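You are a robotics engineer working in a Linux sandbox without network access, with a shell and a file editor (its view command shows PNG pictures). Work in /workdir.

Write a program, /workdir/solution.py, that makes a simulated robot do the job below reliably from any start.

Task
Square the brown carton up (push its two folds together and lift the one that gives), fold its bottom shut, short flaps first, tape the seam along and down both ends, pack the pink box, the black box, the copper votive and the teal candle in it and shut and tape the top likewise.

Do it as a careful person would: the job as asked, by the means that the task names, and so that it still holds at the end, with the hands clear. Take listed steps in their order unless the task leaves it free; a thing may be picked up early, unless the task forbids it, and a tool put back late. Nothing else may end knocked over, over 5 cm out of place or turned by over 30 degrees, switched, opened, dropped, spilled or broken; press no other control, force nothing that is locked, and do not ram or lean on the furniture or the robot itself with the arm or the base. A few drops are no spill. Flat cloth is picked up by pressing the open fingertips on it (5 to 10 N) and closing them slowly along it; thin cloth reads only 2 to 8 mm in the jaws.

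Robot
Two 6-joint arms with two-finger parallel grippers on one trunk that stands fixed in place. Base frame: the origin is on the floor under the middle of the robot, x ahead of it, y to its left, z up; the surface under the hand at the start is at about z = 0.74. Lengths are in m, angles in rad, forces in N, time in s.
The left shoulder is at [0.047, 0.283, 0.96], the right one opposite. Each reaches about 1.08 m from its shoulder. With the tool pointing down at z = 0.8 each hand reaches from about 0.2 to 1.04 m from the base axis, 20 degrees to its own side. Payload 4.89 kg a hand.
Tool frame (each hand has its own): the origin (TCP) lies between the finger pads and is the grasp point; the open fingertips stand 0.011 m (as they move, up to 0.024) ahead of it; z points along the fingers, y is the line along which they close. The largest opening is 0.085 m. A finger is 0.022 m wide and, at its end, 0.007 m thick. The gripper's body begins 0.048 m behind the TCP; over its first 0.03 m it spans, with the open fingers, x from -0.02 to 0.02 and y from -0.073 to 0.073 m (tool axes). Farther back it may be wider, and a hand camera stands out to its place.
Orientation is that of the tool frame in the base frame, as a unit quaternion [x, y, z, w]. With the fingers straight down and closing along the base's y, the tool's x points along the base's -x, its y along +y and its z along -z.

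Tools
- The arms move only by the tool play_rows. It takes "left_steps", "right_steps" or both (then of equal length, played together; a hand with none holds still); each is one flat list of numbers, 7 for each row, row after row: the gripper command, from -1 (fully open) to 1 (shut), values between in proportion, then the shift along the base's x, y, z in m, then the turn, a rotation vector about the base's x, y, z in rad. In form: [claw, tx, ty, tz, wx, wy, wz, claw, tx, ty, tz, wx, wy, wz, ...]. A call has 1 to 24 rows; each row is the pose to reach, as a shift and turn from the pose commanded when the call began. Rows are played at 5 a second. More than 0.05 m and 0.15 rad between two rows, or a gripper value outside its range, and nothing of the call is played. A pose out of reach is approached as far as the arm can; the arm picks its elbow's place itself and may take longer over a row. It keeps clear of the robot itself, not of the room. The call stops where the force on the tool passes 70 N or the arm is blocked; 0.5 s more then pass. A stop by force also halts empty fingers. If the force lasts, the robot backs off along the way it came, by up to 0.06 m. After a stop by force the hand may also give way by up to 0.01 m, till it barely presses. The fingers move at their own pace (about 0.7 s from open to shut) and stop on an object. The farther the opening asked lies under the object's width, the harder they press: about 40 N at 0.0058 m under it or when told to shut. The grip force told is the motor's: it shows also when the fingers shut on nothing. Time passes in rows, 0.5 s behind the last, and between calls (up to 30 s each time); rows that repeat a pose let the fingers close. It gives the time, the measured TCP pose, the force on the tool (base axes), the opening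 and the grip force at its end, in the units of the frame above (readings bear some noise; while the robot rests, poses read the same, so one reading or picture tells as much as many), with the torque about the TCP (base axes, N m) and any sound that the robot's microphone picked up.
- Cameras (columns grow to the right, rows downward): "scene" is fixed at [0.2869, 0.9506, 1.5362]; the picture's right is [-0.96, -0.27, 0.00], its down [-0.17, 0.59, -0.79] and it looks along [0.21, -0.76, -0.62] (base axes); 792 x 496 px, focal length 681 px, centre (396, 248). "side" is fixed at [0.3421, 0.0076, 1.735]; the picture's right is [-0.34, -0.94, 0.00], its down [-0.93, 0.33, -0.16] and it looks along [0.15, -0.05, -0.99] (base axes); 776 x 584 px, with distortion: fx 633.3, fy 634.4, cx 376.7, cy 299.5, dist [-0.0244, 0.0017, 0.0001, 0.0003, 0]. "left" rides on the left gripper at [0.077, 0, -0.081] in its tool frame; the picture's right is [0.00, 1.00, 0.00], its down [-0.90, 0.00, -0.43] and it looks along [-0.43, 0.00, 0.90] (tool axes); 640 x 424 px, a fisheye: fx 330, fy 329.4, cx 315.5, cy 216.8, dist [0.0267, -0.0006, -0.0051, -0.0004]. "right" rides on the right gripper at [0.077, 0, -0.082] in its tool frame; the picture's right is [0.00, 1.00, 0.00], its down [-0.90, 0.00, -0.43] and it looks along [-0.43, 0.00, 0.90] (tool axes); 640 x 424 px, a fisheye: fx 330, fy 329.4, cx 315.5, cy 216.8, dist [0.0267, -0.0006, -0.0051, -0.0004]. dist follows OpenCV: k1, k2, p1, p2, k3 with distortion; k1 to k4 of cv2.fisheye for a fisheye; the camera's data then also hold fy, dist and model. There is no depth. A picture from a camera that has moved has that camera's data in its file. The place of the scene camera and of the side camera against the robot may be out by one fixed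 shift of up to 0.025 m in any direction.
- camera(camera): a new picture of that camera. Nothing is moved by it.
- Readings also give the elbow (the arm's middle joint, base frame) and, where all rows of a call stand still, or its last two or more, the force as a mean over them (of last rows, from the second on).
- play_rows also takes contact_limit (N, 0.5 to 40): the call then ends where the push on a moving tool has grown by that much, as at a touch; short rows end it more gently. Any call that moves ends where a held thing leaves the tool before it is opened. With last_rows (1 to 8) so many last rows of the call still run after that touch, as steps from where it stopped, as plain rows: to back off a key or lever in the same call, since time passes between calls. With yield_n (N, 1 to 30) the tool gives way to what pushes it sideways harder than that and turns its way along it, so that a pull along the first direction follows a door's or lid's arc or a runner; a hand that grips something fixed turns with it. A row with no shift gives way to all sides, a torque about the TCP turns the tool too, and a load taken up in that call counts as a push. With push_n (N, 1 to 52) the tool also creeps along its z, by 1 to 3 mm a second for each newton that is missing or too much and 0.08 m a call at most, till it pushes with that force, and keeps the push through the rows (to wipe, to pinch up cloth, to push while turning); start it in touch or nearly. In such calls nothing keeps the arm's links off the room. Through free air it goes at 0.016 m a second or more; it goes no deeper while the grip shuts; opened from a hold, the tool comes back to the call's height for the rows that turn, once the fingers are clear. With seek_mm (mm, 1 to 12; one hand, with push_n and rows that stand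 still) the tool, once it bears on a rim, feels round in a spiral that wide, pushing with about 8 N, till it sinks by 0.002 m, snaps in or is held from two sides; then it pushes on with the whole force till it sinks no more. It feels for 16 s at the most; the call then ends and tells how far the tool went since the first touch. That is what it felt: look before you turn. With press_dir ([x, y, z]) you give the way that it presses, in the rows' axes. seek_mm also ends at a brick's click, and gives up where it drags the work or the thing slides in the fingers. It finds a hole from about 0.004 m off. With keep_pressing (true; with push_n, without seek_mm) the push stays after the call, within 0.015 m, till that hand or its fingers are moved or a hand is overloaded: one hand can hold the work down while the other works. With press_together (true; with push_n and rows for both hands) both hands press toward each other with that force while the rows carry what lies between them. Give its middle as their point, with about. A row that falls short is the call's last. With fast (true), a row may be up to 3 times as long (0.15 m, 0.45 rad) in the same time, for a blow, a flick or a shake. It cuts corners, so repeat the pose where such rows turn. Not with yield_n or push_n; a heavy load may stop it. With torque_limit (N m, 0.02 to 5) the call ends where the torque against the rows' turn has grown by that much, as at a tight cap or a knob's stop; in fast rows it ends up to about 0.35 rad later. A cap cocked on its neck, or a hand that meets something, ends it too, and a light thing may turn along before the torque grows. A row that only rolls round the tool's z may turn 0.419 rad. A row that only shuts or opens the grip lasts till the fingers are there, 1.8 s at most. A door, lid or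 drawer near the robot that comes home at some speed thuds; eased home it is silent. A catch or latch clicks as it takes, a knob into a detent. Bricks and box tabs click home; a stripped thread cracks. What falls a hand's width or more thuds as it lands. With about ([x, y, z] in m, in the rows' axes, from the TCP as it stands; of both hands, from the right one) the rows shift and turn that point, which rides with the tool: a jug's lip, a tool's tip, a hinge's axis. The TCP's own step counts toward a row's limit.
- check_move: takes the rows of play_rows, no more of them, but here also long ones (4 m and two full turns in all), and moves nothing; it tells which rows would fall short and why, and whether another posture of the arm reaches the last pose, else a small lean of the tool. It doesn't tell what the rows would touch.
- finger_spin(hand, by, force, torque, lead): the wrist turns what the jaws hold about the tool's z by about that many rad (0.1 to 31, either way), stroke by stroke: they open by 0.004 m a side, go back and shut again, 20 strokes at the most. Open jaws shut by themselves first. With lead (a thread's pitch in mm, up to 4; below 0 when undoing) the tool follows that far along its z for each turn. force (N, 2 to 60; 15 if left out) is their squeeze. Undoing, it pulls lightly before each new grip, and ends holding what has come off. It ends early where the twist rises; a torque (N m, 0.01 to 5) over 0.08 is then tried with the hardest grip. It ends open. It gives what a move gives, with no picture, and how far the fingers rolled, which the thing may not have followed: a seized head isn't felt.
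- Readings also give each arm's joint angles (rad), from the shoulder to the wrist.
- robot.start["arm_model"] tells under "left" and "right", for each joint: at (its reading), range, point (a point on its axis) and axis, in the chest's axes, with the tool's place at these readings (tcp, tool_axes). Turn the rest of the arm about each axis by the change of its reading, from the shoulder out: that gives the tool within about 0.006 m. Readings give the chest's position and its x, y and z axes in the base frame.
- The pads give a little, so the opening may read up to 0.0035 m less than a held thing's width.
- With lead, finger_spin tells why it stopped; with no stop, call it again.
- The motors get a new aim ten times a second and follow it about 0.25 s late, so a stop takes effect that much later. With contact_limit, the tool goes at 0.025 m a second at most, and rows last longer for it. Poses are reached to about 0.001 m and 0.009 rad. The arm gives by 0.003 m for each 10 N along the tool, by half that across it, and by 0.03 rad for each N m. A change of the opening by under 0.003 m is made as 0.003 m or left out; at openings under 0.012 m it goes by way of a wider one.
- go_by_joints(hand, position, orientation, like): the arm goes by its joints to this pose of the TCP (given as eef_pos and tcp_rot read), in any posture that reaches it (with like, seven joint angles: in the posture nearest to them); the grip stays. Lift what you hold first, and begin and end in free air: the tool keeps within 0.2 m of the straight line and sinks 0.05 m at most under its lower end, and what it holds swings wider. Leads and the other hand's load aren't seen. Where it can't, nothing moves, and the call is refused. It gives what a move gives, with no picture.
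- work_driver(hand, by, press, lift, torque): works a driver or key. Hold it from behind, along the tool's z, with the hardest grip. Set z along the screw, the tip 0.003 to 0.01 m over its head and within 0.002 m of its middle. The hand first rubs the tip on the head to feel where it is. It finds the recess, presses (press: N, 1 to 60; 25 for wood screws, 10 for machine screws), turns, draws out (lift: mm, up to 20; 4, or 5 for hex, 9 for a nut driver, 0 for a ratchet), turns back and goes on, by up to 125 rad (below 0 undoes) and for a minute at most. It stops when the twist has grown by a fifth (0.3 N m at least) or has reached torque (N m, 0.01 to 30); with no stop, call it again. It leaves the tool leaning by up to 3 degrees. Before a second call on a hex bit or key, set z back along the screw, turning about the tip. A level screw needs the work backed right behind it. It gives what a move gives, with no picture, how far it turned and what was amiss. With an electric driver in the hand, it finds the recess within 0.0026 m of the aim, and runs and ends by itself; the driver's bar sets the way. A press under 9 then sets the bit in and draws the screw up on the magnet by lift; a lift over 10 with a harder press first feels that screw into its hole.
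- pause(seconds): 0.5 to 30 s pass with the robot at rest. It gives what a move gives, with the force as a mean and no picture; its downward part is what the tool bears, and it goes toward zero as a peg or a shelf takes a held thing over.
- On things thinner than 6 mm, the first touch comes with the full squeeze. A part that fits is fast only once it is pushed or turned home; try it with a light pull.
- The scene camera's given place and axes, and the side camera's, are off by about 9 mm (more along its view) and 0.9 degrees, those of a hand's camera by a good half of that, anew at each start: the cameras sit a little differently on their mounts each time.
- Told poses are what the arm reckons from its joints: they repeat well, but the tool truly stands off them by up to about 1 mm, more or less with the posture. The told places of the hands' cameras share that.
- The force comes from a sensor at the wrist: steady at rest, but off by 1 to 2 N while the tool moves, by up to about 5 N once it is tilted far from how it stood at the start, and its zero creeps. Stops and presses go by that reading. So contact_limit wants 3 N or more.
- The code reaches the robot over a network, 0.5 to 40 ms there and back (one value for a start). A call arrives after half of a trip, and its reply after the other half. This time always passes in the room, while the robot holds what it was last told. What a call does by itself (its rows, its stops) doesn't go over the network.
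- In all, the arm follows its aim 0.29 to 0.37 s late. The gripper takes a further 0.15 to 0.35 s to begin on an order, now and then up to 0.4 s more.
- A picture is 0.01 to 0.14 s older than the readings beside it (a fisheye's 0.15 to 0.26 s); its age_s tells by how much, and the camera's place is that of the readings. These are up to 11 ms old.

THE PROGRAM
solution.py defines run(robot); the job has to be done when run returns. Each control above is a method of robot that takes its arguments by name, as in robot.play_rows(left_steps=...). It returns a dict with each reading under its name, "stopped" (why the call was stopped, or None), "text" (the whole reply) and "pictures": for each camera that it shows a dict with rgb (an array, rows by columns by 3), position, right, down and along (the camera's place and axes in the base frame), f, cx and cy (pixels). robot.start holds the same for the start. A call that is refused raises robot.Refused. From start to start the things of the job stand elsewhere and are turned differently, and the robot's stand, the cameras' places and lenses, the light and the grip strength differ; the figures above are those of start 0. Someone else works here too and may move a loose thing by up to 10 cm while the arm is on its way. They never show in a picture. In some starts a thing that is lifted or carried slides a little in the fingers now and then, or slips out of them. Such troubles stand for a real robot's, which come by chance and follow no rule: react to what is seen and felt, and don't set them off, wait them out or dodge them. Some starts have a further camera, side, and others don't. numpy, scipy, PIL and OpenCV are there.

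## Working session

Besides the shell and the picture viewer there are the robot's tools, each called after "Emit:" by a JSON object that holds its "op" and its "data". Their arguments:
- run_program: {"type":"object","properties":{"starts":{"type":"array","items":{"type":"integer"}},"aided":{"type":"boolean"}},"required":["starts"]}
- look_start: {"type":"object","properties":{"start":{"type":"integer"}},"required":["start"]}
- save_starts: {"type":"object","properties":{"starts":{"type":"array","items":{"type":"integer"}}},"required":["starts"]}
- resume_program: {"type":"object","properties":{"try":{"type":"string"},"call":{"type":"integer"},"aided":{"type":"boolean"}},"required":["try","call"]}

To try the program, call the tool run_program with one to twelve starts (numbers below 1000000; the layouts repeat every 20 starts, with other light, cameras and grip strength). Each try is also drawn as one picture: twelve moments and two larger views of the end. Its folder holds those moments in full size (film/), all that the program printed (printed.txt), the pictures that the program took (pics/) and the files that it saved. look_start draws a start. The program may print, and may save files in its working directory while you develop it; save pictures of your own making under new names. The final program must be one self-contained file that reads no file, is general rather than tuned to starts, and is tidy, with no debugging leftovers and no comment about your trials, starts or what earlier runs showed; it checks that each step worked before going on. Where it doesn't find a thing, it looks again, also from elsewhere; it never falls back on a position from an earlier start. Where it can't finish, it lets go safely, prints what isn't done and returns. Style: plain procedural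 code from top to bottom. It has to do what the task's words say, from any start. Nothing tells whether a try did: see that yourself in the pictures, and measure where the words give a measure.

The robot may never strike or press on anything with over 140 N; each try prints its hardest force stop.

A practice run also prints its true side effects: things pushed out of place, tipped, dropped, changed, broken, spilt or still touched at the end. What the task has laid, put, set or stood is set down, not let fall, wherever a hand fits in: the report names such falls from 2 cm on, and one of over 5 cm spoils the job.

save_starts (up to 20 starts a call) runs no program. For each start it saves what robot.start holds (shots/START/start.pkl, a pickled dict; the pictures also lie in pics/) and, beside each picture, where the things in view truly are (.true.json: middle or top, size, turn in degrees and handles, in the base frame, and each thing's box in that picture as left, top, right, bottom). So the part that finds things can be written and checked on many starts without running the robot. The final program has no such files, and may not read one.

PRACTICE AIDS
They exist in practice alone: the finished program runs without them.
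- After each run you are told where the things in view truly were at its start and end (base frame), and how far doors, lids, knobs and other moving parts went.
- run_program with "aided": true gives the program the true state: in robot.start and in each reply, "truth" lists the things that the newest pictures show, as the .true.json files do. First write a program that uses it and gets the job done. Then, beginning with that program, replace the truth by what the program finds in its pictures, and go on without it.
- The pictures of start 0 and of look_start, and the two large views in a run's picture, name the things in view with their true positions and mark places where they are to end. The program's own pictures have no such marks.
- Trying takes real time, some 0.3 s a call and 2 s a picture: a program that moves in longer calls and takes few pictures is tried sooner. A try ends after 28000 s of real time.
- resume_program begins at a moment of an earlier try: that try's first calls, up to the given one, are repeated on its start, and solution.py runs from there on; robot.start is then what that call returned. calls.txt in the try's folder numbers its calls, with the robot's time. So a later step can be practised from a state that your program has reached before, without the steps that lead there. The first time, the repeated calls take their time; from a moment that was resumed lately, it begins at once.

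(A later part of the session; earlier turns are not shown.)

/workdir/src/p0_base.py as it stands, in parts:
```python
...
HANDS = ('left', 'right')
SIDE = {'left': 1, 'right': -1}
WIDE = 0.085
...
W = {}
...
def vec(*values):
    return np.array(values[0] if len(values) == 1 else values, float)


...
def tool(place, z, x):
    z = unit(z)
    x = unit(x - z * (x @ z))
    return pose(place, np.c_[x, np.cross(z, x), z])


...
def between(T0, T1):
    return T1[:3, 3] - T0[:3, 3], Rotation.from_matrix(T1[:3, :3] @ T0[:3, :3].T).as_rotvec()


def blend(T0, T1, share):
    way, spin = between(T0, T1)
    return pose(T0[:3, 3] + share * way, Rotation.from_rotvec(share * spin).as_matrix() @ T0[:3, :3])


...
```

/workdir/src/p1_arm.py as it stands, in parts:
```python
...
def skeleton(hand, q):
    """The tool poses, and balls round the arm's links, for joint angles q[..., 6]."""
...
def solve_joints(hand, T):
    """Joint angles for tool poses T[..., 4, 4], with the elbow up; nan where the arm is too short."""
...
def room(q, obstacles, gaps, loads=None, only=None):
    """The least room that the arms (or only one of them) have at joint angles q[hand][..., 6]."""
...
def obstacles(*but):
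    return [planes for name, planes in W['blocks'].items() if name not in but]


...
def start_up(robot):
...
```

```bash
cd /workdir && ls e_*.py a_*.py; cat e_cm.py 2>/dev/null | head -50; cat a_cm3.py
```

```text
a_cm.py
a_cm2.py
a_cm3.py
e_cm.py
e_t.py
e_w.py
e_x.py

def run(robot):
    start_up(robot)
    dice = np.random.default_rng(1)
    out = []
    def rows(hand, poses):
        return [float(v) for T in poses for v in (1, *np.concatenate(between(W['aim'][hand], T)))]
    def rnd(hand, xr, yr, zr, tilt):
        a = dice.uniform(0, 360); b = dice.uniform(0, 360)
        return tool((dice.uniform(*xr), SIDE[hand] * dice.uniform(*yr), dice.uniform(*zr)), lean(dice.uniform(0, tilt), (cos(a), sin(a), 0)), vec(cos(b), sin(b), 0))
    def raw(q):
        b = {h: arm_balls(h, q[h], 0.0) for h in q}
        g = [np.minimum(pair_gap(b[h][..., :5, :], b[h][..., 18:, :]), pair_gap(b[h][..., 9:17, :], b[h][..., 23:, :]) + 0.015) for h in q]
        g += [ball_gap(b[h][..., 7:, :], obstacles()) for h in q]
        g.append(pair_gap(b['left'], b['right']))
        return np.nan_to_num(np.min(np.broadcast_arrays(*g), 0), nan=-1)
    def ok(hand, q):
        lo, hi = W['limits'][hand]
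        return np.all((q > lo + 0.03) & (q < hi - 0.03)) and np.abs(np.diff(q, axis=0)).max() < 1.0
    n = 0
    while n < 360:
        kind = n % 3
        if kind == 0:
            hand = HANDS[dice.integers(2)]; other = HANDS[hand == 'left']
            A = rnd(hand, (0.35, 0.5), (-0.1, 0.3), (0.78, 1.05), 70); B = shift(dice.normal(size=3) * 0.04 + unit(W['base'][hand] - A[:3, 3]) * (1, 1, 0) * 0.2) @ A
            ends = {hand: (A, B), other: (W['aim'][other], W['aim'][other])}
        else:
            ends = {}
            hand = HANDS[dice.integers(2)]
            for h in HANDS:
                A = rnd(h, (0.35, 0.75), (-0.2, 0.25), (0.8, 1.2), 55)
                ends[h] = (A, shift(dice.normal(size=3) * 0.08 - SIDE[h] * 0.15 * Y) @ A if h == hand else A)
        s = np.linspace(0, 1, 60)
        P = {h: vec([blend(*ends[h], k) for k in s]) for h in HANDS}
        q = {h: solve_joints(h, P[h]) for h in HANDS}
        g = raw(q)
        if g[0] < 0.06 or g.min() > -0.02:
            continue
        i0, i1 = np.argmax(g < 0.06) - 1, np.argmax(g < -0.02)
        if g[i1] < -0.5 or not all(ok(h, q[h][:i1 + 1]) for h in HANDS):
            continue
        lead = {h: vec([blend(W['aim'][h], P[h][i0], k) for k in np.linspace(0, 1, 20)]) for h in HANDS}
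        ql = {h: solve_joints(h, lead[h]) for h in HANDS}
        if not all(ok(h, ql[h]) for h in HANDS) or raw(ql).min() < 0.05:
            continue
        P = {h: [blend(P[h][i0], P[h][i1], k) for k in np.linspace(0, 1, 24)] for h in HANDS}
        try:
            r = robot.check_move(**{h + '_steps': rows(h, P[h]) for h in HANDS})
        except robot.Refused as e:
            print('refused', e); n += 1; continue
exec(open('dev.py').read()); import re,collections
boot(0); out=pickle.load(open(glob.glob('runs/037*')[0]+'/cm.pkl','rb'))
S=[]
for kind,hand,P,text in out:
    m=re.search(r'(\w+) hand would fall short: row (\d+).*?\(row \d+: ([^;]*)',text)
    if not m or m[2]=='1': continue
    k=int(m[2])-1; h=m[1]
    b=arm_balls(h,solve_joints(h,blend(P[h][max(k-1,0)],P[h][k],.5)),0.085)
    if 'body' in m[3] and pair_gap(b[:5],b[18:])>.025 and ball_gap(b[7:],[W['blocks']['bench']])>.005: S.append(b[[0,6],:3]*(1,SIDE[h],1))
S=vec(S)
def d(v):
    p=S[:,:1]+(S[:,1:]-S[:,:1])*np.linspace(0,v[1],80)[:,None]
    return norm(p[...,:2]-(v[0],0),axis=-1).min(1)-v[2]
r=least_squares(d,[-.06,.95,.13],loss='soft_l1',f_scale=.002); print(r.x,(d(r.x)*1000).round())
def d2(v):
    p=S[:,:1]+(S[:,1:]-S[:,:1])*np.linspace(0,v[1],80)[:,None]
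    return norm((np.abs(p[...,:2]-(v[0],0))-v[3]).clip(0),axis=-1).min(1)-v[2]
r=least_squares(d2,[-.06,.95,.1,.03],loss='soft_l1',f_scale=.002); print(r.x,(d2(r.x)*1000).round())
for x0 in (-.1,-.08,-.06,-.04):
    r=least_squares(lambda v:d([x0,*v]),[.93,.13],loss='soft_l1',f_scale=.002,bounds=([.8,0],[1.3,1])); print(x0,r.x,(d([x0,*r.x])*1000).round())
ARM_RADII[:7]=[.088,.08,.08,.085,.09,.095,.104]
for size,x0 in ((0.076,-.06),(.02,-.06),(.01,-.06),(.01,-.08)):
    B=block(shift(x0,0,.7),(size,size,1.2))
    print(size,x0,[int(1000*ball_gap(np.c_[np.linspace(*s,7),ARM_RADII[:7]],[B])) for s in S])
```

```bash
cd /workdir && cat > e_cm2.py <<'E'

def run(robot):
    start_up(robot)
    W['limits'] = {h: W['limits'][h].copy() for h in HANDS}
    for h in HANDS:
        W['limits'][h][0, 1] = -1.6
    W['blocks'] = {k: W['blocks'][k] for k in ('bench', 'mast')}
    dice = np.random.default_rng(2)
    out = []
    while len(out) < 400:
        hand = HANDS[len(out) % 2]
        other = HANDS[hand == 'left']
        away = tool((0.6, SIDE[other] * 0.6, 1.1), -Z, -X)
        q0 = solve_joints(hand, W['aim'][hand])
        q1 = np.radians(dice.uniform([-60, -65, 70, 60, 45, -130], [90, 30, 158, 230, 140, 130]))
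        q = np.linspace(q0, q1, 25)[1:]
        P = [blend(W['aim'][other], away, min(1, k / 4)) for k in range(1, 25)]
        qs = {hand: q, other: solve_joints(other, vec(P))}
        T = skeleton(hand, q)[0]
        if np.abs(np.nan_to_num(solve_joints(hand, T) - q, nan=9)).max() > 0.01 or room(qs, obstacles(), dict.fromkeys(HANDS, WIDE)).min() < 0.02:
            continue
        rows = {hand: T, other: P}
        try:
            r = robot.check_move(**{h + '_steps': [float(v) for t in rows[h] for v in (-1, *np.concatenate(between(W['aim'][h], t)))] for h in HANDS})
        except robot.Refused as e:
            continue
        out.append((hand, q, r['text']))
    pickle.dump(out, open('cm.pkl', 'wb'))
E
EXP=e_cm2.py ./mk 0
```

```text
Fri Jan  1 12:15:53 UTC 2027
```

Emit:
{"op": "run_program", "data": {"starts": [4], "aided": true}}

```text
start 4: the program ran to its end; ended at 6 s after 400 calls; force stops 0; side effects: none; picture: runs/044_start4/film.png
truly, at the start (base frame, m): brown carton middle [0.347, 0.143, 0.742], turned -63.0 degrees; pink box middle [0.253, -0.196, 0.763], turned -48.0 degrees; brown carton inside top [0.307, 0.123, 0.823], turned -63.0 degrees; black box middle [0.567, -0.193, 0.757], turned -139.0 degrees; copper votive middle [0.433, -0.25, 0.771], turned -37.0 degrees; teal candle middle [0.347, -0.245, 0.773], turned 101.0 degrees; carton leaflet middle [0.743, 0.009, 0.873], turned -91.0 degrees; video lamp switch middle [0.65, -0.502, 1.033], slid to 0.008 (shut 0.0, open 0.008); brown carton front top flap middle [0.428, 0.185, 0.742], turned to 0.0 degrees (shut 90.0, open 0.0); brown carton left top flap middle [0.413, 0.205, 0.748], turned to 0.0 degrees (shut 90.0, open 0.0); red tape gun middle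 [0.436, 0.416, 0.769], turned 11.0 degrees; brown carton back top flap middle [0.501, 0.042, 0.751], turned to 0.0 degrees (shut 90.0, open 0.0); brown carton right top flap middle [0.509, 0.018, 0.745], turned to -0.0 degrees (shut 90.0, open 0.0); brown carton left wall middle [0.335, 0.166, 0.748], turned to 2.0 degrees (shut 90.0, open 0.0); brown carton right wall middle [0.431, -0.022, 0.745], turned to 2.0 degrees (shut 90.0, open 0.0); brown carton back wall middle [0.419, 0.001, 0.751], turned to 178.0 degrees (shut 90.0, open 0.0)
truly, at the end (base frame, m): brown carton middle [0.347, 0.143, 0.742], turned -63.0 degrees; pink box middle [0.253, -0.196, 0.763], turned -48.0 degrees; brown carton inside top [0.307, 0.123, 0.823], turned -63.0 degrees; black box middle [0.567, -0.193, 0.757], turned -139.0 degrees; copper votive middle [0.433, -0.25, 0.771], turned -37.0 degrees; teal candle middle [0.347, -0.245, 0.773], turned 101.0 degrees; carton leaflet middle [0.743, 0.009, 0.873], turned -91.0 degrees; video lamp switch middle [0.65, -0.502, 1.033], slid to 0.008 (shut 0.0, open 0.008); brown carton front top flap middle [0.428, 0.185, 0.742], turned to 0.0 degrees (shut 90.0, open 0.0); brown carton left top flap middle [0.413, 0.205, 0.748], turned to 0.0 degrees (shut 90.0, open 0.0); red tape gun middle [0.436, 0.416, 0.769], turned 11.0 degrees; brown carton back top flap middle [0.501, 0.042, 0.751], turned to 0.0 degrees (shut 90.0, open 0.0); brown carton right top flap middle [0.509, 0.018, 0.745], turned to -0.0 degrees (shut 90.0, open 0.0); brown carton left wall middle [0.335, 0.166, 0.748], turned to 2.0 degrees (shut 90.0, open 0.0); brown carton right wall middle [0.431, -0.022, 0.745], turned to 2.0 degrees (shut 90.0, open 0.0); brown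 carton back wall middle [0.419, 0.001, 0.751], turned to 178.0 degrees (shut 90.0, open 0.0)
truly, parts that move: video lamp switch slides from 0 (shut) to 8 (open) mm: 8 at the start, 8 to 8 on the way, 8 at the end; brown carton front top flap turns from 90 (shut) to 0 (open) degrees: 0 at the start, 0 to 0 on the way, 0 at the end; brown carton left top flap turns from 90 (shut) to 0 (open) degrees: 0 at the start, 0 to 0 on the way, 0 at the end; brown carton back top flap turns from 90 (shut) to 0 (open) degrees: 0 at the start, 0 to 0 on the way, 0 at the end; brown carton right top flap turns from 90 (shut) to 0 (open) degrees: -0 at the start, -0 to -0 on the way, -0 at the end; brown carton left wall turns from 90 (shut) to 0 (open) degrees: 2 at the start, 2 to 2 on the way, 2 at the end; brown carton right wall turns from 90 (shut) to 0 (open) degrees: 2 at the start, 2 to 2 on the way, 2 at the end; brown carton back wall turns from 90 (shut) to 0 (open) degrees: 178 at the start, 178 to 178 on the way, 178 at the end
```

```bash
cd /workdir && ls && wc -l src/*.py && cat mk
```

```text
__pycache__
a_cm.py
a_cm2.py
a_cm3.py
cam.py
dev.py
e1.py
e2.py
e3.py
e_cm.py
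e_cm2.py
e_t.py
e_w.py
e_x.py
flaps.py
gun.py
kin.py
last.py
lay.py
leaf.py
lg
lib.py
mk
mont.py
off.py
par
pics
plan_pic.py
rect.py
rect2.py
rect3.py
rect4.py
runs
shots
solution.py
src
start0
sub.py
summ.py
t1.py
t2.py
t3.py
t4.py
t5.py
t6.py
t7.py
t8.py
t9.py
v
  190 src/p0_base.py
  193 src/p1_arm.py
  110 src/p2_see.py
  245 src/p3_fit.py
  161 src/p4_moves.py
  192 src/p5_find.py
  216 src/p6_plan.py
  490 src/p7_job.py
   40 src/p9_run.py
   79 src/x_dev.py
 1916 total
#!/usr/bin/env python3
"""mk LAST [RUNDIR FIRST] | mk final"""
import sys,pickle,glob,subprocess,base64,zlib,re
a=sys.argv[1:]
s=''.join(open(f).read() for f in sorted(glob.glob('/workdir/src/p[0-9]*.py')))
if a[0]=='final':
    s=re.sub(r'\n *trace\(.*','',s).rstrip()+'\n'
else:
    state,first=None,0
    if len(a)>1:
        d=glob.glob('/workdir/runs/%s*'%a[1])[0]; first=int(a[2]); Wd=pickle.load(open(d+'/state.pkl','rb'))[first]
        c=[l.split() for l in open(d+'/calls.txt')]; c=[x for x in c if float(x[1])<=Wd['reply']['time']+.051 and x[3]!='camera'][-1]
        print('resume',d.split('/')[-1],'call',c); state=base64.b64encode(zlib.compress(pickle.dumps(Wd)))
    s+='\nSTATE, FIRST, LAST, SPY = %r, %d, %d, [%s]\n'%(state,first,int(a[0])+1,__import__('os').environ.get('SPY',''))+open('/workdir/src/x_dev.py').read()+(open('/workdir/'+__import__('os').environ['EXP']).read() if 'EXP' in __import__('os').environ else '')
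open('/workdir/solution.py','w').write(s); compile(s,'solution.py','exec'); subprocess.run('date')
```

```bash
cd /workdir && cat src/p0_base.py src/p1_arm.py
```

```text
"""Set up a flat carton, tape its bottom, pack four goods in it and tape its top, with two arms."""
import itertools

import cv2
import numpy as np
from scipy.ndimage import uniform_filter
from scipy.optimize import least_squares
from scipy.spatial import ConvexHull
from scipy.spatial.transform import Rotation

X, Y, Z = np.eye(3)
HANDS = ('left', 'right')
SIDE = {'left': 1, 'right': -1}
WIDE = 0.085
TABLE = 0.74

# What the program knows: the last readings, what it has commanded, and where things are.
W = {}


class Stuck(Exception):
    """A step did not work and cannot be made good."""


# ---------------------------------------------------------------- poses

inv = np.linalg.inv
norm = np.linalg.norm


def vec(*values):
    return np.array(values[0] if len(values) == 1 else values, float)


def unit(v):
    return vec(v) / np.maximum(norm(v, axis=-1, keepdims=True), 1e-12)


def sin(degrees):
    return np.sin(np.radians(degrees))


def cos(degrees):
    return np.cos(np.radians(degrees))


def pose(place, axes=np.eye(3)):
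    T = np.eye(4)
    T[:3, :3], T[:3, 3] = axes, place
    return T


def shift(*way):
    return pose(vec(*way))


def up(height):
    return shift(0, 0, height)


def turn(axis, degrees, point=(0, 0, 0)):
    R = Rotation.from_rotvec(unit(axis) * np.radians(degrees)).as_matrix()
    return pose(vec(point) - R @ vec(point), R)


def flat_pose(x, y, yaw):
    """A frame on the table top."""
    return shift(x, y, TABLE) @ turn(Z, yaw)


def heading(T):
    return np.degrees(np.arctan2(T[1, 0], T[0, 0]))


def wrap(degrees, period=360):
    return (degrees + period / 2) % period - period / 2


def apply(T, points):
    return vec(points) @ T[:3, :3].T + T[:3, 3]


def tool(place, z, x):
    z = unit(z)
    x = unit(x - z * (x @ z))
    return pose(place, np.c_[x, np.cross(z, x), z])


def tip_ahead(opening):
    """How far the fingertips stand ahead of the TCP."""
    return np.sqrt(0.057 ** 2 - (opening / 2 - 0.005) ** 2) - 0.0325


def tip(place, z, x, opening=0.0):
    """The tool pose that has the middle between the fingertips at this place."""
    return tool(vec(place) - unit(z) * tip_ahead(opening), z, x)


def lean(degrees, toward):
    """The way the fingers point when the hand leans over from the vertical."""
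    return -Z * cos(degrees) - unit(toward) * sin(degrees)


def between(T0, T1):
    return T1[:3, 3] - T0[:3, 3], Rotation.from_matrix(T1[:3, :3] @ T0[:3, :3].T).as_rotvec()


def blend(T0, T1, share):
    way, spin = between(T0, T1)
    return pose(T0[:3, 3] + share * way, Rotation.from_rotvec(share * spin).as_matrix() @ T0[:3, :3])


# ---------------------------------------------------------------- talking to the robot

def note(reply, settle=()):
    """Keep the readings; for the hands in settle, further moves count from where they truly are."""
    if 'left_eef_pos' in reply:
        W['reply'] = {key: value for key, value in reply.items() if key != 'pictures'}
        for hand in HANDS:
            W['at'][hand] = pose(reply[hand + '_eef_pos'], Rotation.from_quat(reply[hand + '_tcp_rot']).as_matrix())
            if hand in settle:
                W['aim'][hand] = W['at'][hand]


def force(hand):
    return vec(W['reply'][hand + '_contact_force'])


def opening(hand):
    return W['reply'][hand + '_opening']


def gripping(hand):
    return W['reply'][hand + '_finger_force'] > 3 and opening(hand) > 0.0008


def heard(sound):
    return ' '.join(W['heard']).count(sound)


def play(rows, **options):
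    """Play one pose a row for each hand given. Returns why the robot stopped, or None."""
    total = len(next(iter(rows.values())))
    done = 0
    while done < total:
        count = int(np.ceil((total - done) / np.ceil((total - done) / 24)))
        steps = {}
        for hand, poses in rows.items():
            claw = float(np.clip(1 - 2 * W['grip'][hand] / WIDE, -1, 1))
            steps[hand + '_steps'] = [float(value) for T in poses[done:done + count]
                                      for value in (claw, *np.concatenate(between(W['aim'][hand], T)))]
        reply = W['robot'].play_rows(**steps, **options)
        done += count
        W['aim'].update({hand: poses[done - 1] for hand, poses in rows.items()})
        stop = reply['stopped'] or ('out of reach' if 'hand out of reach' in reply['text'] else None)
        note(reply, HANDS if reply['stopped'] and 'held thing' not in stop else rows if stop else ())
        W['heard'] += [line for line in reply['text'].split('\n') if line.startswith('heard')]
        if stop and 'held thing left' in stop and all(gripping(hand) for hand in W['load'] if hand in stop.split(':')[0]):
            row = done - count + int(stop.split()[3]) - 1
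            return move(**{hand: poses[row:] for hand, poses in rows.items()}, step=0.049, **options)
        if stop:
            return stop
    return None


def move(left=None, right=None, step=0.04, hold=0, **options):
    """Go straight from pose to pose, both hands in step. Returns why the robot stopped, or None."""
    paths = {hand: [path] if np.ndim(path) == 2 else list(path)
             for hand, path in zip(HANDS, (left, right)) if path is not None}
    length = max(map(len, paths.values()))
    paths = {hand: [W['aim'][hand]] + path + path[-1:] * (length - len(path)) for hand, path in paths.items()}
    rows = {hand: [] for hand in paths}
    for i in range(length):
        legs = [between(path[i], path[i + 1]) for path in paths.values()]
        count = int(max(max(norm(way) / step, norm(spin) / 0.145) for way, spin in legs) - 1e-6) + 1
        for hand, path in paths.items():
            rows[hand] += [blend(path[i], path[i + 1], (k + 1) / count) for k in range(count)]
    return play({hand: poses + poses[-1:] * hold for hand, poses in rows.items()}, **options)


def must(stop, doing):
    if stop:
        raise Stuck('%s: %s' % (doing, stop))


def grip(hold=3, **openings):
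    W['grip'].update(openings)
    return move(**{hand: W['aim'][hand] for hand in openings}, hold=hold)


# ---------------------------------------------------------------- the arms and the room they need

UPPER_ARM, FOREARM, WRIST_OFFSET, WRIST_LINK, HAND_LENGTH = 0.425, 0.392, 0.134, 0.1, 0.242


def skeleton(hand, q):
    """The tool poses, and balls round the arm's links, for joint angles q[..., 6]."""
    side, base = SIDE[hand], W['base'][hand]
    pan, shoulder, elbow, wrist, swivel, roll = np.moveaxis(q, -1, 0)[..., None]
    out = np.cos(pan) * X - side * np.sin(pan) * Y
    inward = -np.sin(pan) * X - side * np.cos(pan) * Y
    upper, fore, back = (np.sin(a) * out + np.cos(a) * Z for a in (shoulder, shoulder + elbow, shoulder + elbow - wrist))
    link = side * np.cross(back, inward)
    z = np.cos(swivel) * inward - np.sin(swivel) * back
    x = side * np.sin(roll) * np.cross(z, link) - np.cos(roll) * link
    p_elbow = base + UPPER_ARM * upper
    p_wrist = p_elbow + FOREARM * fore
    p_link = p_wrist + WRIST_OFFSET * inward
    p_hand = p_link + WRIST_LINK * link
    T = np.zeros(q.shape[:-1] + (4, 4))
    T[..., :3, :], T[..., 3, 3] = np.stack([x, np.cross(z, x), z, p_hand + HAND_LENGTH * z], -1), 1
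    balls = [base + 0.138 * inward + k * UPPER_ARM * upper for k in np.linspace(0, 1, 7)]
    balls += [p_elbow + 0.07 * inward, p_elbow + 0.01 * inward]
    balls += [p_elbow + 0.007 * inward + k * FOREARM * fore for k in np.linspace(1 / 7, 1, 7)]
    balls += [p_wrist - 0.02 * inward, p_wrist + 0.06 * inward, p_link - 0.02 * link, p_link + 0.04 * link]
    balls += [p_hand + k * z for k in (-0.02, 0.03, 0.08)]
    return T, np.stack(balls, -2)


ARM_RADII = vec([0.088, 0.08, 0.08, 0.085, 0.09, 0.095, 0.104, 0.062, 0.06] + [0.044] * 7 + [0.046] * 4 + [0.046, 0.043, 0.043])


def solve_joints(hand, T):
    """Joint angles for tool poses T[..., 4, 4], with the elbow up; nan where the arm is too short."""
    side = SIDE[hand]
    x, z = T[..., :3, 0], T[..., :3, 2]
    d = T[..., :3, 3] - HAND_LENGTH * z - W['base'][hand]
    with np.errstate(invalid='ignore'):
        radius = np.sqrt(d[..., 0] ** 2 + d[..., 1] ** 2 - WRIST_OFFSET ** 2)
        pan = -side * np.arctan2(d[..., 1], d[..., 0]) - np.arctan2(WRIST_OFFSET, radius)
        out = np.cos(pan)[..., None] * X - side * np.sin(pan)[..., None] * Y
        inward = -np.sin(pan)[..., None] * X - side * np.cos(pan)[..., None] * Y
        swivel = np.arccos(np.sum(z * inward, -1))
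        pitch = np.arctan2(-np.sum(z * out, -1), -z[..., 2])
        link = np.cos(pitch)[..., None] * out - np.sin(pitch)[..., None] * Z
        a, b = radius - WRIST_LINK * np.cos(pitch), d[..., 2] + WRIST_LINK * np.sin(pitch)
        elbow = np.arccos((a * a + b * b - UPPER_ARM ** 2 - FOREARM ** 2) / (2 * UPPER_ARM * FOREARM))
    shoulder = np.arctan2(a, b) - np.arctan2(FOREARM * np.sin(elbow), UPPER_ARM + FOREARM * np.cos(elbow))
    roll = np.arctan2(side * np.sum(x * np.cross(z, link), -1), -np.sum(x * link, -1))
    return np.stack([pan, shoulder, elbow, shoulder + elbow - pitch, swivel, roll], -1)


def hand_balls(gap):
    """Balls (x, y, z, radius) round the gripper and its camera, in the tool frame."""
    end, half = tip_ahead(gap), gap / 2
    finger = [(x, half + 0.0035, end - 0.004, 0.005) for x in (-0.007, 0.007)]
    finger += [(x, half + 0.007, end - 0.018, 0.009) for x in (-0.004, 0.004)]
    joint, knuckle = vec(0, half + 0.019, end - 0.059, 0.014), vec(0, 0.049 + min(gap / 7, 0.008), -0.07 - 0.28 * gap, 0.014)
    finger += [(0, half + 0.007, end - 0.036, 0.013), (0, half / 2 + 0.012, -0.055, 0.02), joint, (joint + knuckle) / 2, knuckle]
    body = [(0, 0, -0.085, 0.034), (0, 0, -0.12, 0.04), (-0.032, 0, -0.105, 0.027), (0.075, 0, -0.097, 0.027), (0.045, 0, -0.108, 0.024)]
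    return vec(body + finger + [(x, -y, z, r) for x, y, z, r in finger])


def block(T, size):
    """An obstacle, as the six planes of a box that stands on the origin of frame T."""
    normals = np.r_[T[:3, :3].T, -T[:3, :3].T]
    reach = vec(size[0] / 2, size[1] / 2, size[2], size[0] / 2, size[1] / 2, 0)
    return np.c_[normals, -normals @ T[:3, 3] - reach]


def ball_gap(balls, obstacles):
    """How far balls[..., n, 4] stay from the nearest obstacle."""
    gap = np.full(balls.shape[:-2], np.inf)
    for planes in obstacles:
        outside = (balls[..., :3] @ planes[:, :3].T + planes[:, 3]).max(-1)
        gap = np.minimum(gap, (outside - balls[..., 3]).min(-1))
    return gap


def pair_gap(a, b):
    squares = (np.sum(a[..., :3] ** 2, -1)[..., :, None] + np.sum(b[..., :3] ** 2, -1)[..., None, :]
               - 2 * a[..., :3] @ np.swapaxes(b[..., :3], -1, -2))
    return (np.sqrt(np.abs(squares)) - a[..., :, None, 3] - b[..., None, :, 3]).min((-1, -2))


def carried(T, balls):
    """Balls that ride with the poses T[..., 4, 4]."""
    centres = balls[:, :3] @ np.swapaxes(T[..., :3, :3], -1, -2) + T[..., None, :3, 3]
    return np.concatenate([centres, np.broadcast_to(balls[:, 3:], centres.shape[:-1] + (1,))], -1)


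def arm_balls(hand, q, gap, load=None):
    T, centres = skeleton(hand, q)
    arm = np.concatenate([centres, np.broadcast_to(ARM_RADII[:, None], centres.shape[:-1] + (1,))], -1)
    return np.concatenate([arm, carried(T, hand_balls(gap) if load is None else np.r_[hand_balls(gap), load])], -2)


def arm_room(hand, q, balls, obstacles):
    """The least room that an arm has to obstacles, to itself and (as a length) to its joints' limits."""
    low, high = W['limits'][hand]
    slack = np.minimum(q - low, high - q).min(-1) * 0.3
    own = np.minimum(pair_gap(balls[..., :5, :], balls[..., 18:, :]), pair_gap(balls[..., 9:17, :], balls[..., 23:, :]) + 0.015)
    table = (balls[..., 2] - balls[..., 3]).min(-1) - TABLE + 0.025
    return np.nan_to_num(np.min([slack, own, table, ball_gap(balls, obstacles)], 0), nan=-1)


def room(q, obstacles, gaps, loads=None, only=None):
    """The least room that the arms (or only one of them) have at joint angles q[hand][..., 6]."""
    balls = {hand: arm_balls(hand, q[hand], gaps[hand], (loads or {}).get(hand)) for hand in q}
    least = [arm_room(hand, q[hand], balls[hand], obstacles) for hand in q if only in (None, hand)]
    if len(q) == 2:
        least.append(np.nan_to_num(pair_gap(balls['left'], balls['right']), nan=-1))
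    return np.min(np.broadcast_arrays(*least), 0)


def obstacles(*but):
    return [planes for name, planes in W['blocks'].items() if name not in but]


def joint_route(start, goal, blocks, gaps, moving):
    """Corner points (12 angles each) of a short way between two postures that keeps clear of everything."""
    only = None if moving.all() else HANDS[int(moving[6])]

    def judge(corners):
        share = np.linspace(0, 1, 15)[:, None]
        q = (corners[:, :-1, None] * (1 - share) + corners[:, 1:, None] * share).reshape(len(corners), -1, 12)
        free = room({'left': q[..., :6], 'right': q[..., 6:]}, blocks, gaps, W['load'], only)
        near = np.minimum(free[:, :1] + 0.05 * np.abs(q - start).max(-1), free[:, -1:] + 0.05 * np.abs(q - goal).max(-1))
        lack = np.maximum(np.minimum(0.04, near - 0.003) - free, 0).max(1)
        return np.abs(np.diff(corners, axis=1)).max(-1).sum(-1) + 150 * lack, lack

    best = np.linspace(start, goal, 4)
    cost, lack = (value[0] for value in judge(best[None]))
    dice = np.random.default_rng(0)
    spread = moving * np.tile([0.3, 0.25, 0.25, 0.35, 0.35, 0.4], 2)
    for attempt in range(16):
        if lack < (0.002 if attempt < 4 else 0.012):
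            break
        corners = np.repeat(best[None], 60, 0)
        if attempt % 4 == 0:
            share = np.repeat(np.sort(dice.choice([0, 0.3, 0.7, 1], (60, 2, 2)), 1), 6, 2)
            corners[:, 1:3] = start + share * (goal - start)
            corners[:, 1:3, [1, 7]] -= moving[[1, 7]] * dice.uniform(0, 0.4, (60, 1, 2))
        corners[:, 1:3] += dice.normal(size=(60, 2, 12)) * spread * dice.uniform(0, 1, (60, 1, 1)) ** 2
        costs, lacks = judge(corners)
        if costs.min() < cost:
            best, cost, lack = corners[costs.argmin()], costs.min(), lacks[costs.argmin()]
    if lack > 0.028:
        raise Stuck('no free way for the arms')
    return best


def travel(left=None, right=None, but=(), **openings):
    """Take the hands through free air to these poses, round whatever stands in the way."""
    goals = {hand: T for hand, T in zip(HANDS, (left, right)) if T is not None}
    gaps = {hand: max(opening(hand), openings.get(hand + '_gap', 0)) for hand in HANDS}
    W['grip'].update({key[:-4]: value for key, value in openings.items()})
    for _ in range(3):
        start = np.concatenate([solve_joints(hand, W['aim'][hand]) for hand in HANDS])
        goal = np.concatenate([solve_joints(hand, goals.get(hand, W['aim'][hand])) for hand in HANDS])
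        if np.isnan(goal + start).any():
            raise Stuck('a pose is out of reach')
        corners = joint_route(start, goal, obstacles(*but), gaps, np.repeat([hand in goals for hand in HANDS], 6))
        fine = np.concatenate([np.linspace(a, b, 80) for a, b in zip(corners, corners[1:])])
        poses = {hand: skeleton(hand, fine[:, 6 * i:6 * i + 6])[0] for i, hand in enumerate(HANDS) if hand in goals}
        effort = [np.abs(np.diff(fine, axis=0)).max(1) / 0.16]
        for T in poses.values():
            effort.append(norm(np.diff(T[:, :3, 3], axis=0), axis=1) / 0.042)
            effort.append(norm(np.diff(T[:, :3, :3], axis=0), axis=(1, 2)) / np.sqrt(2) / 0.125)
        spent = np.r_[0, np.cumsum(np.max(effort, 0))]
        picks = np.searchsorted(spent, np.linspace(0, spent[-1], int(spent[-1]) + 2)[1:-1])
        stop = move(**{hand: [*T[picks], goals[hand]] for hand, T in poses.items()}, step=0.049, hold=2)
        if not stop:
            note(W['reply'], goals)
            return
    must(stop, 'on the way')


def start_up(robot):
    W.update(robot=robot, at={}, aim={}, grip={}, load={}, heard=[], base={}, limits={}, mount={}, askew={}, things={})
    note(robot.start, HANDS)
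    for hand in HANDS:
        model = robot.start['arm_model'][hand]
        W['grip'][hand] = opening(hand)
        W['base'][hand] = vec(robot.start['chest position']) + model['point'][0]
        W['mount'][hand] = inv(W['at'][hand]) @ camera_pose(robot.start['pictures'][hand])
        W['askew'][hand] = np.eye(4)
        W['limits'][hand] = np.delete(model['range'], 2, 0).T
        W['limits'][hand][:, 4] = np.radians([12, 168])
        W['limits'][hand][0, 1:3] = np.radians([-36, 15])
    W['blocks'] = {'bench': block(up(0.7), (0.35, 1.3, 0.1)), 'mast': block(shift(-0.08, 0, 0.7), (0.01, 0.01, 1.2))}
```

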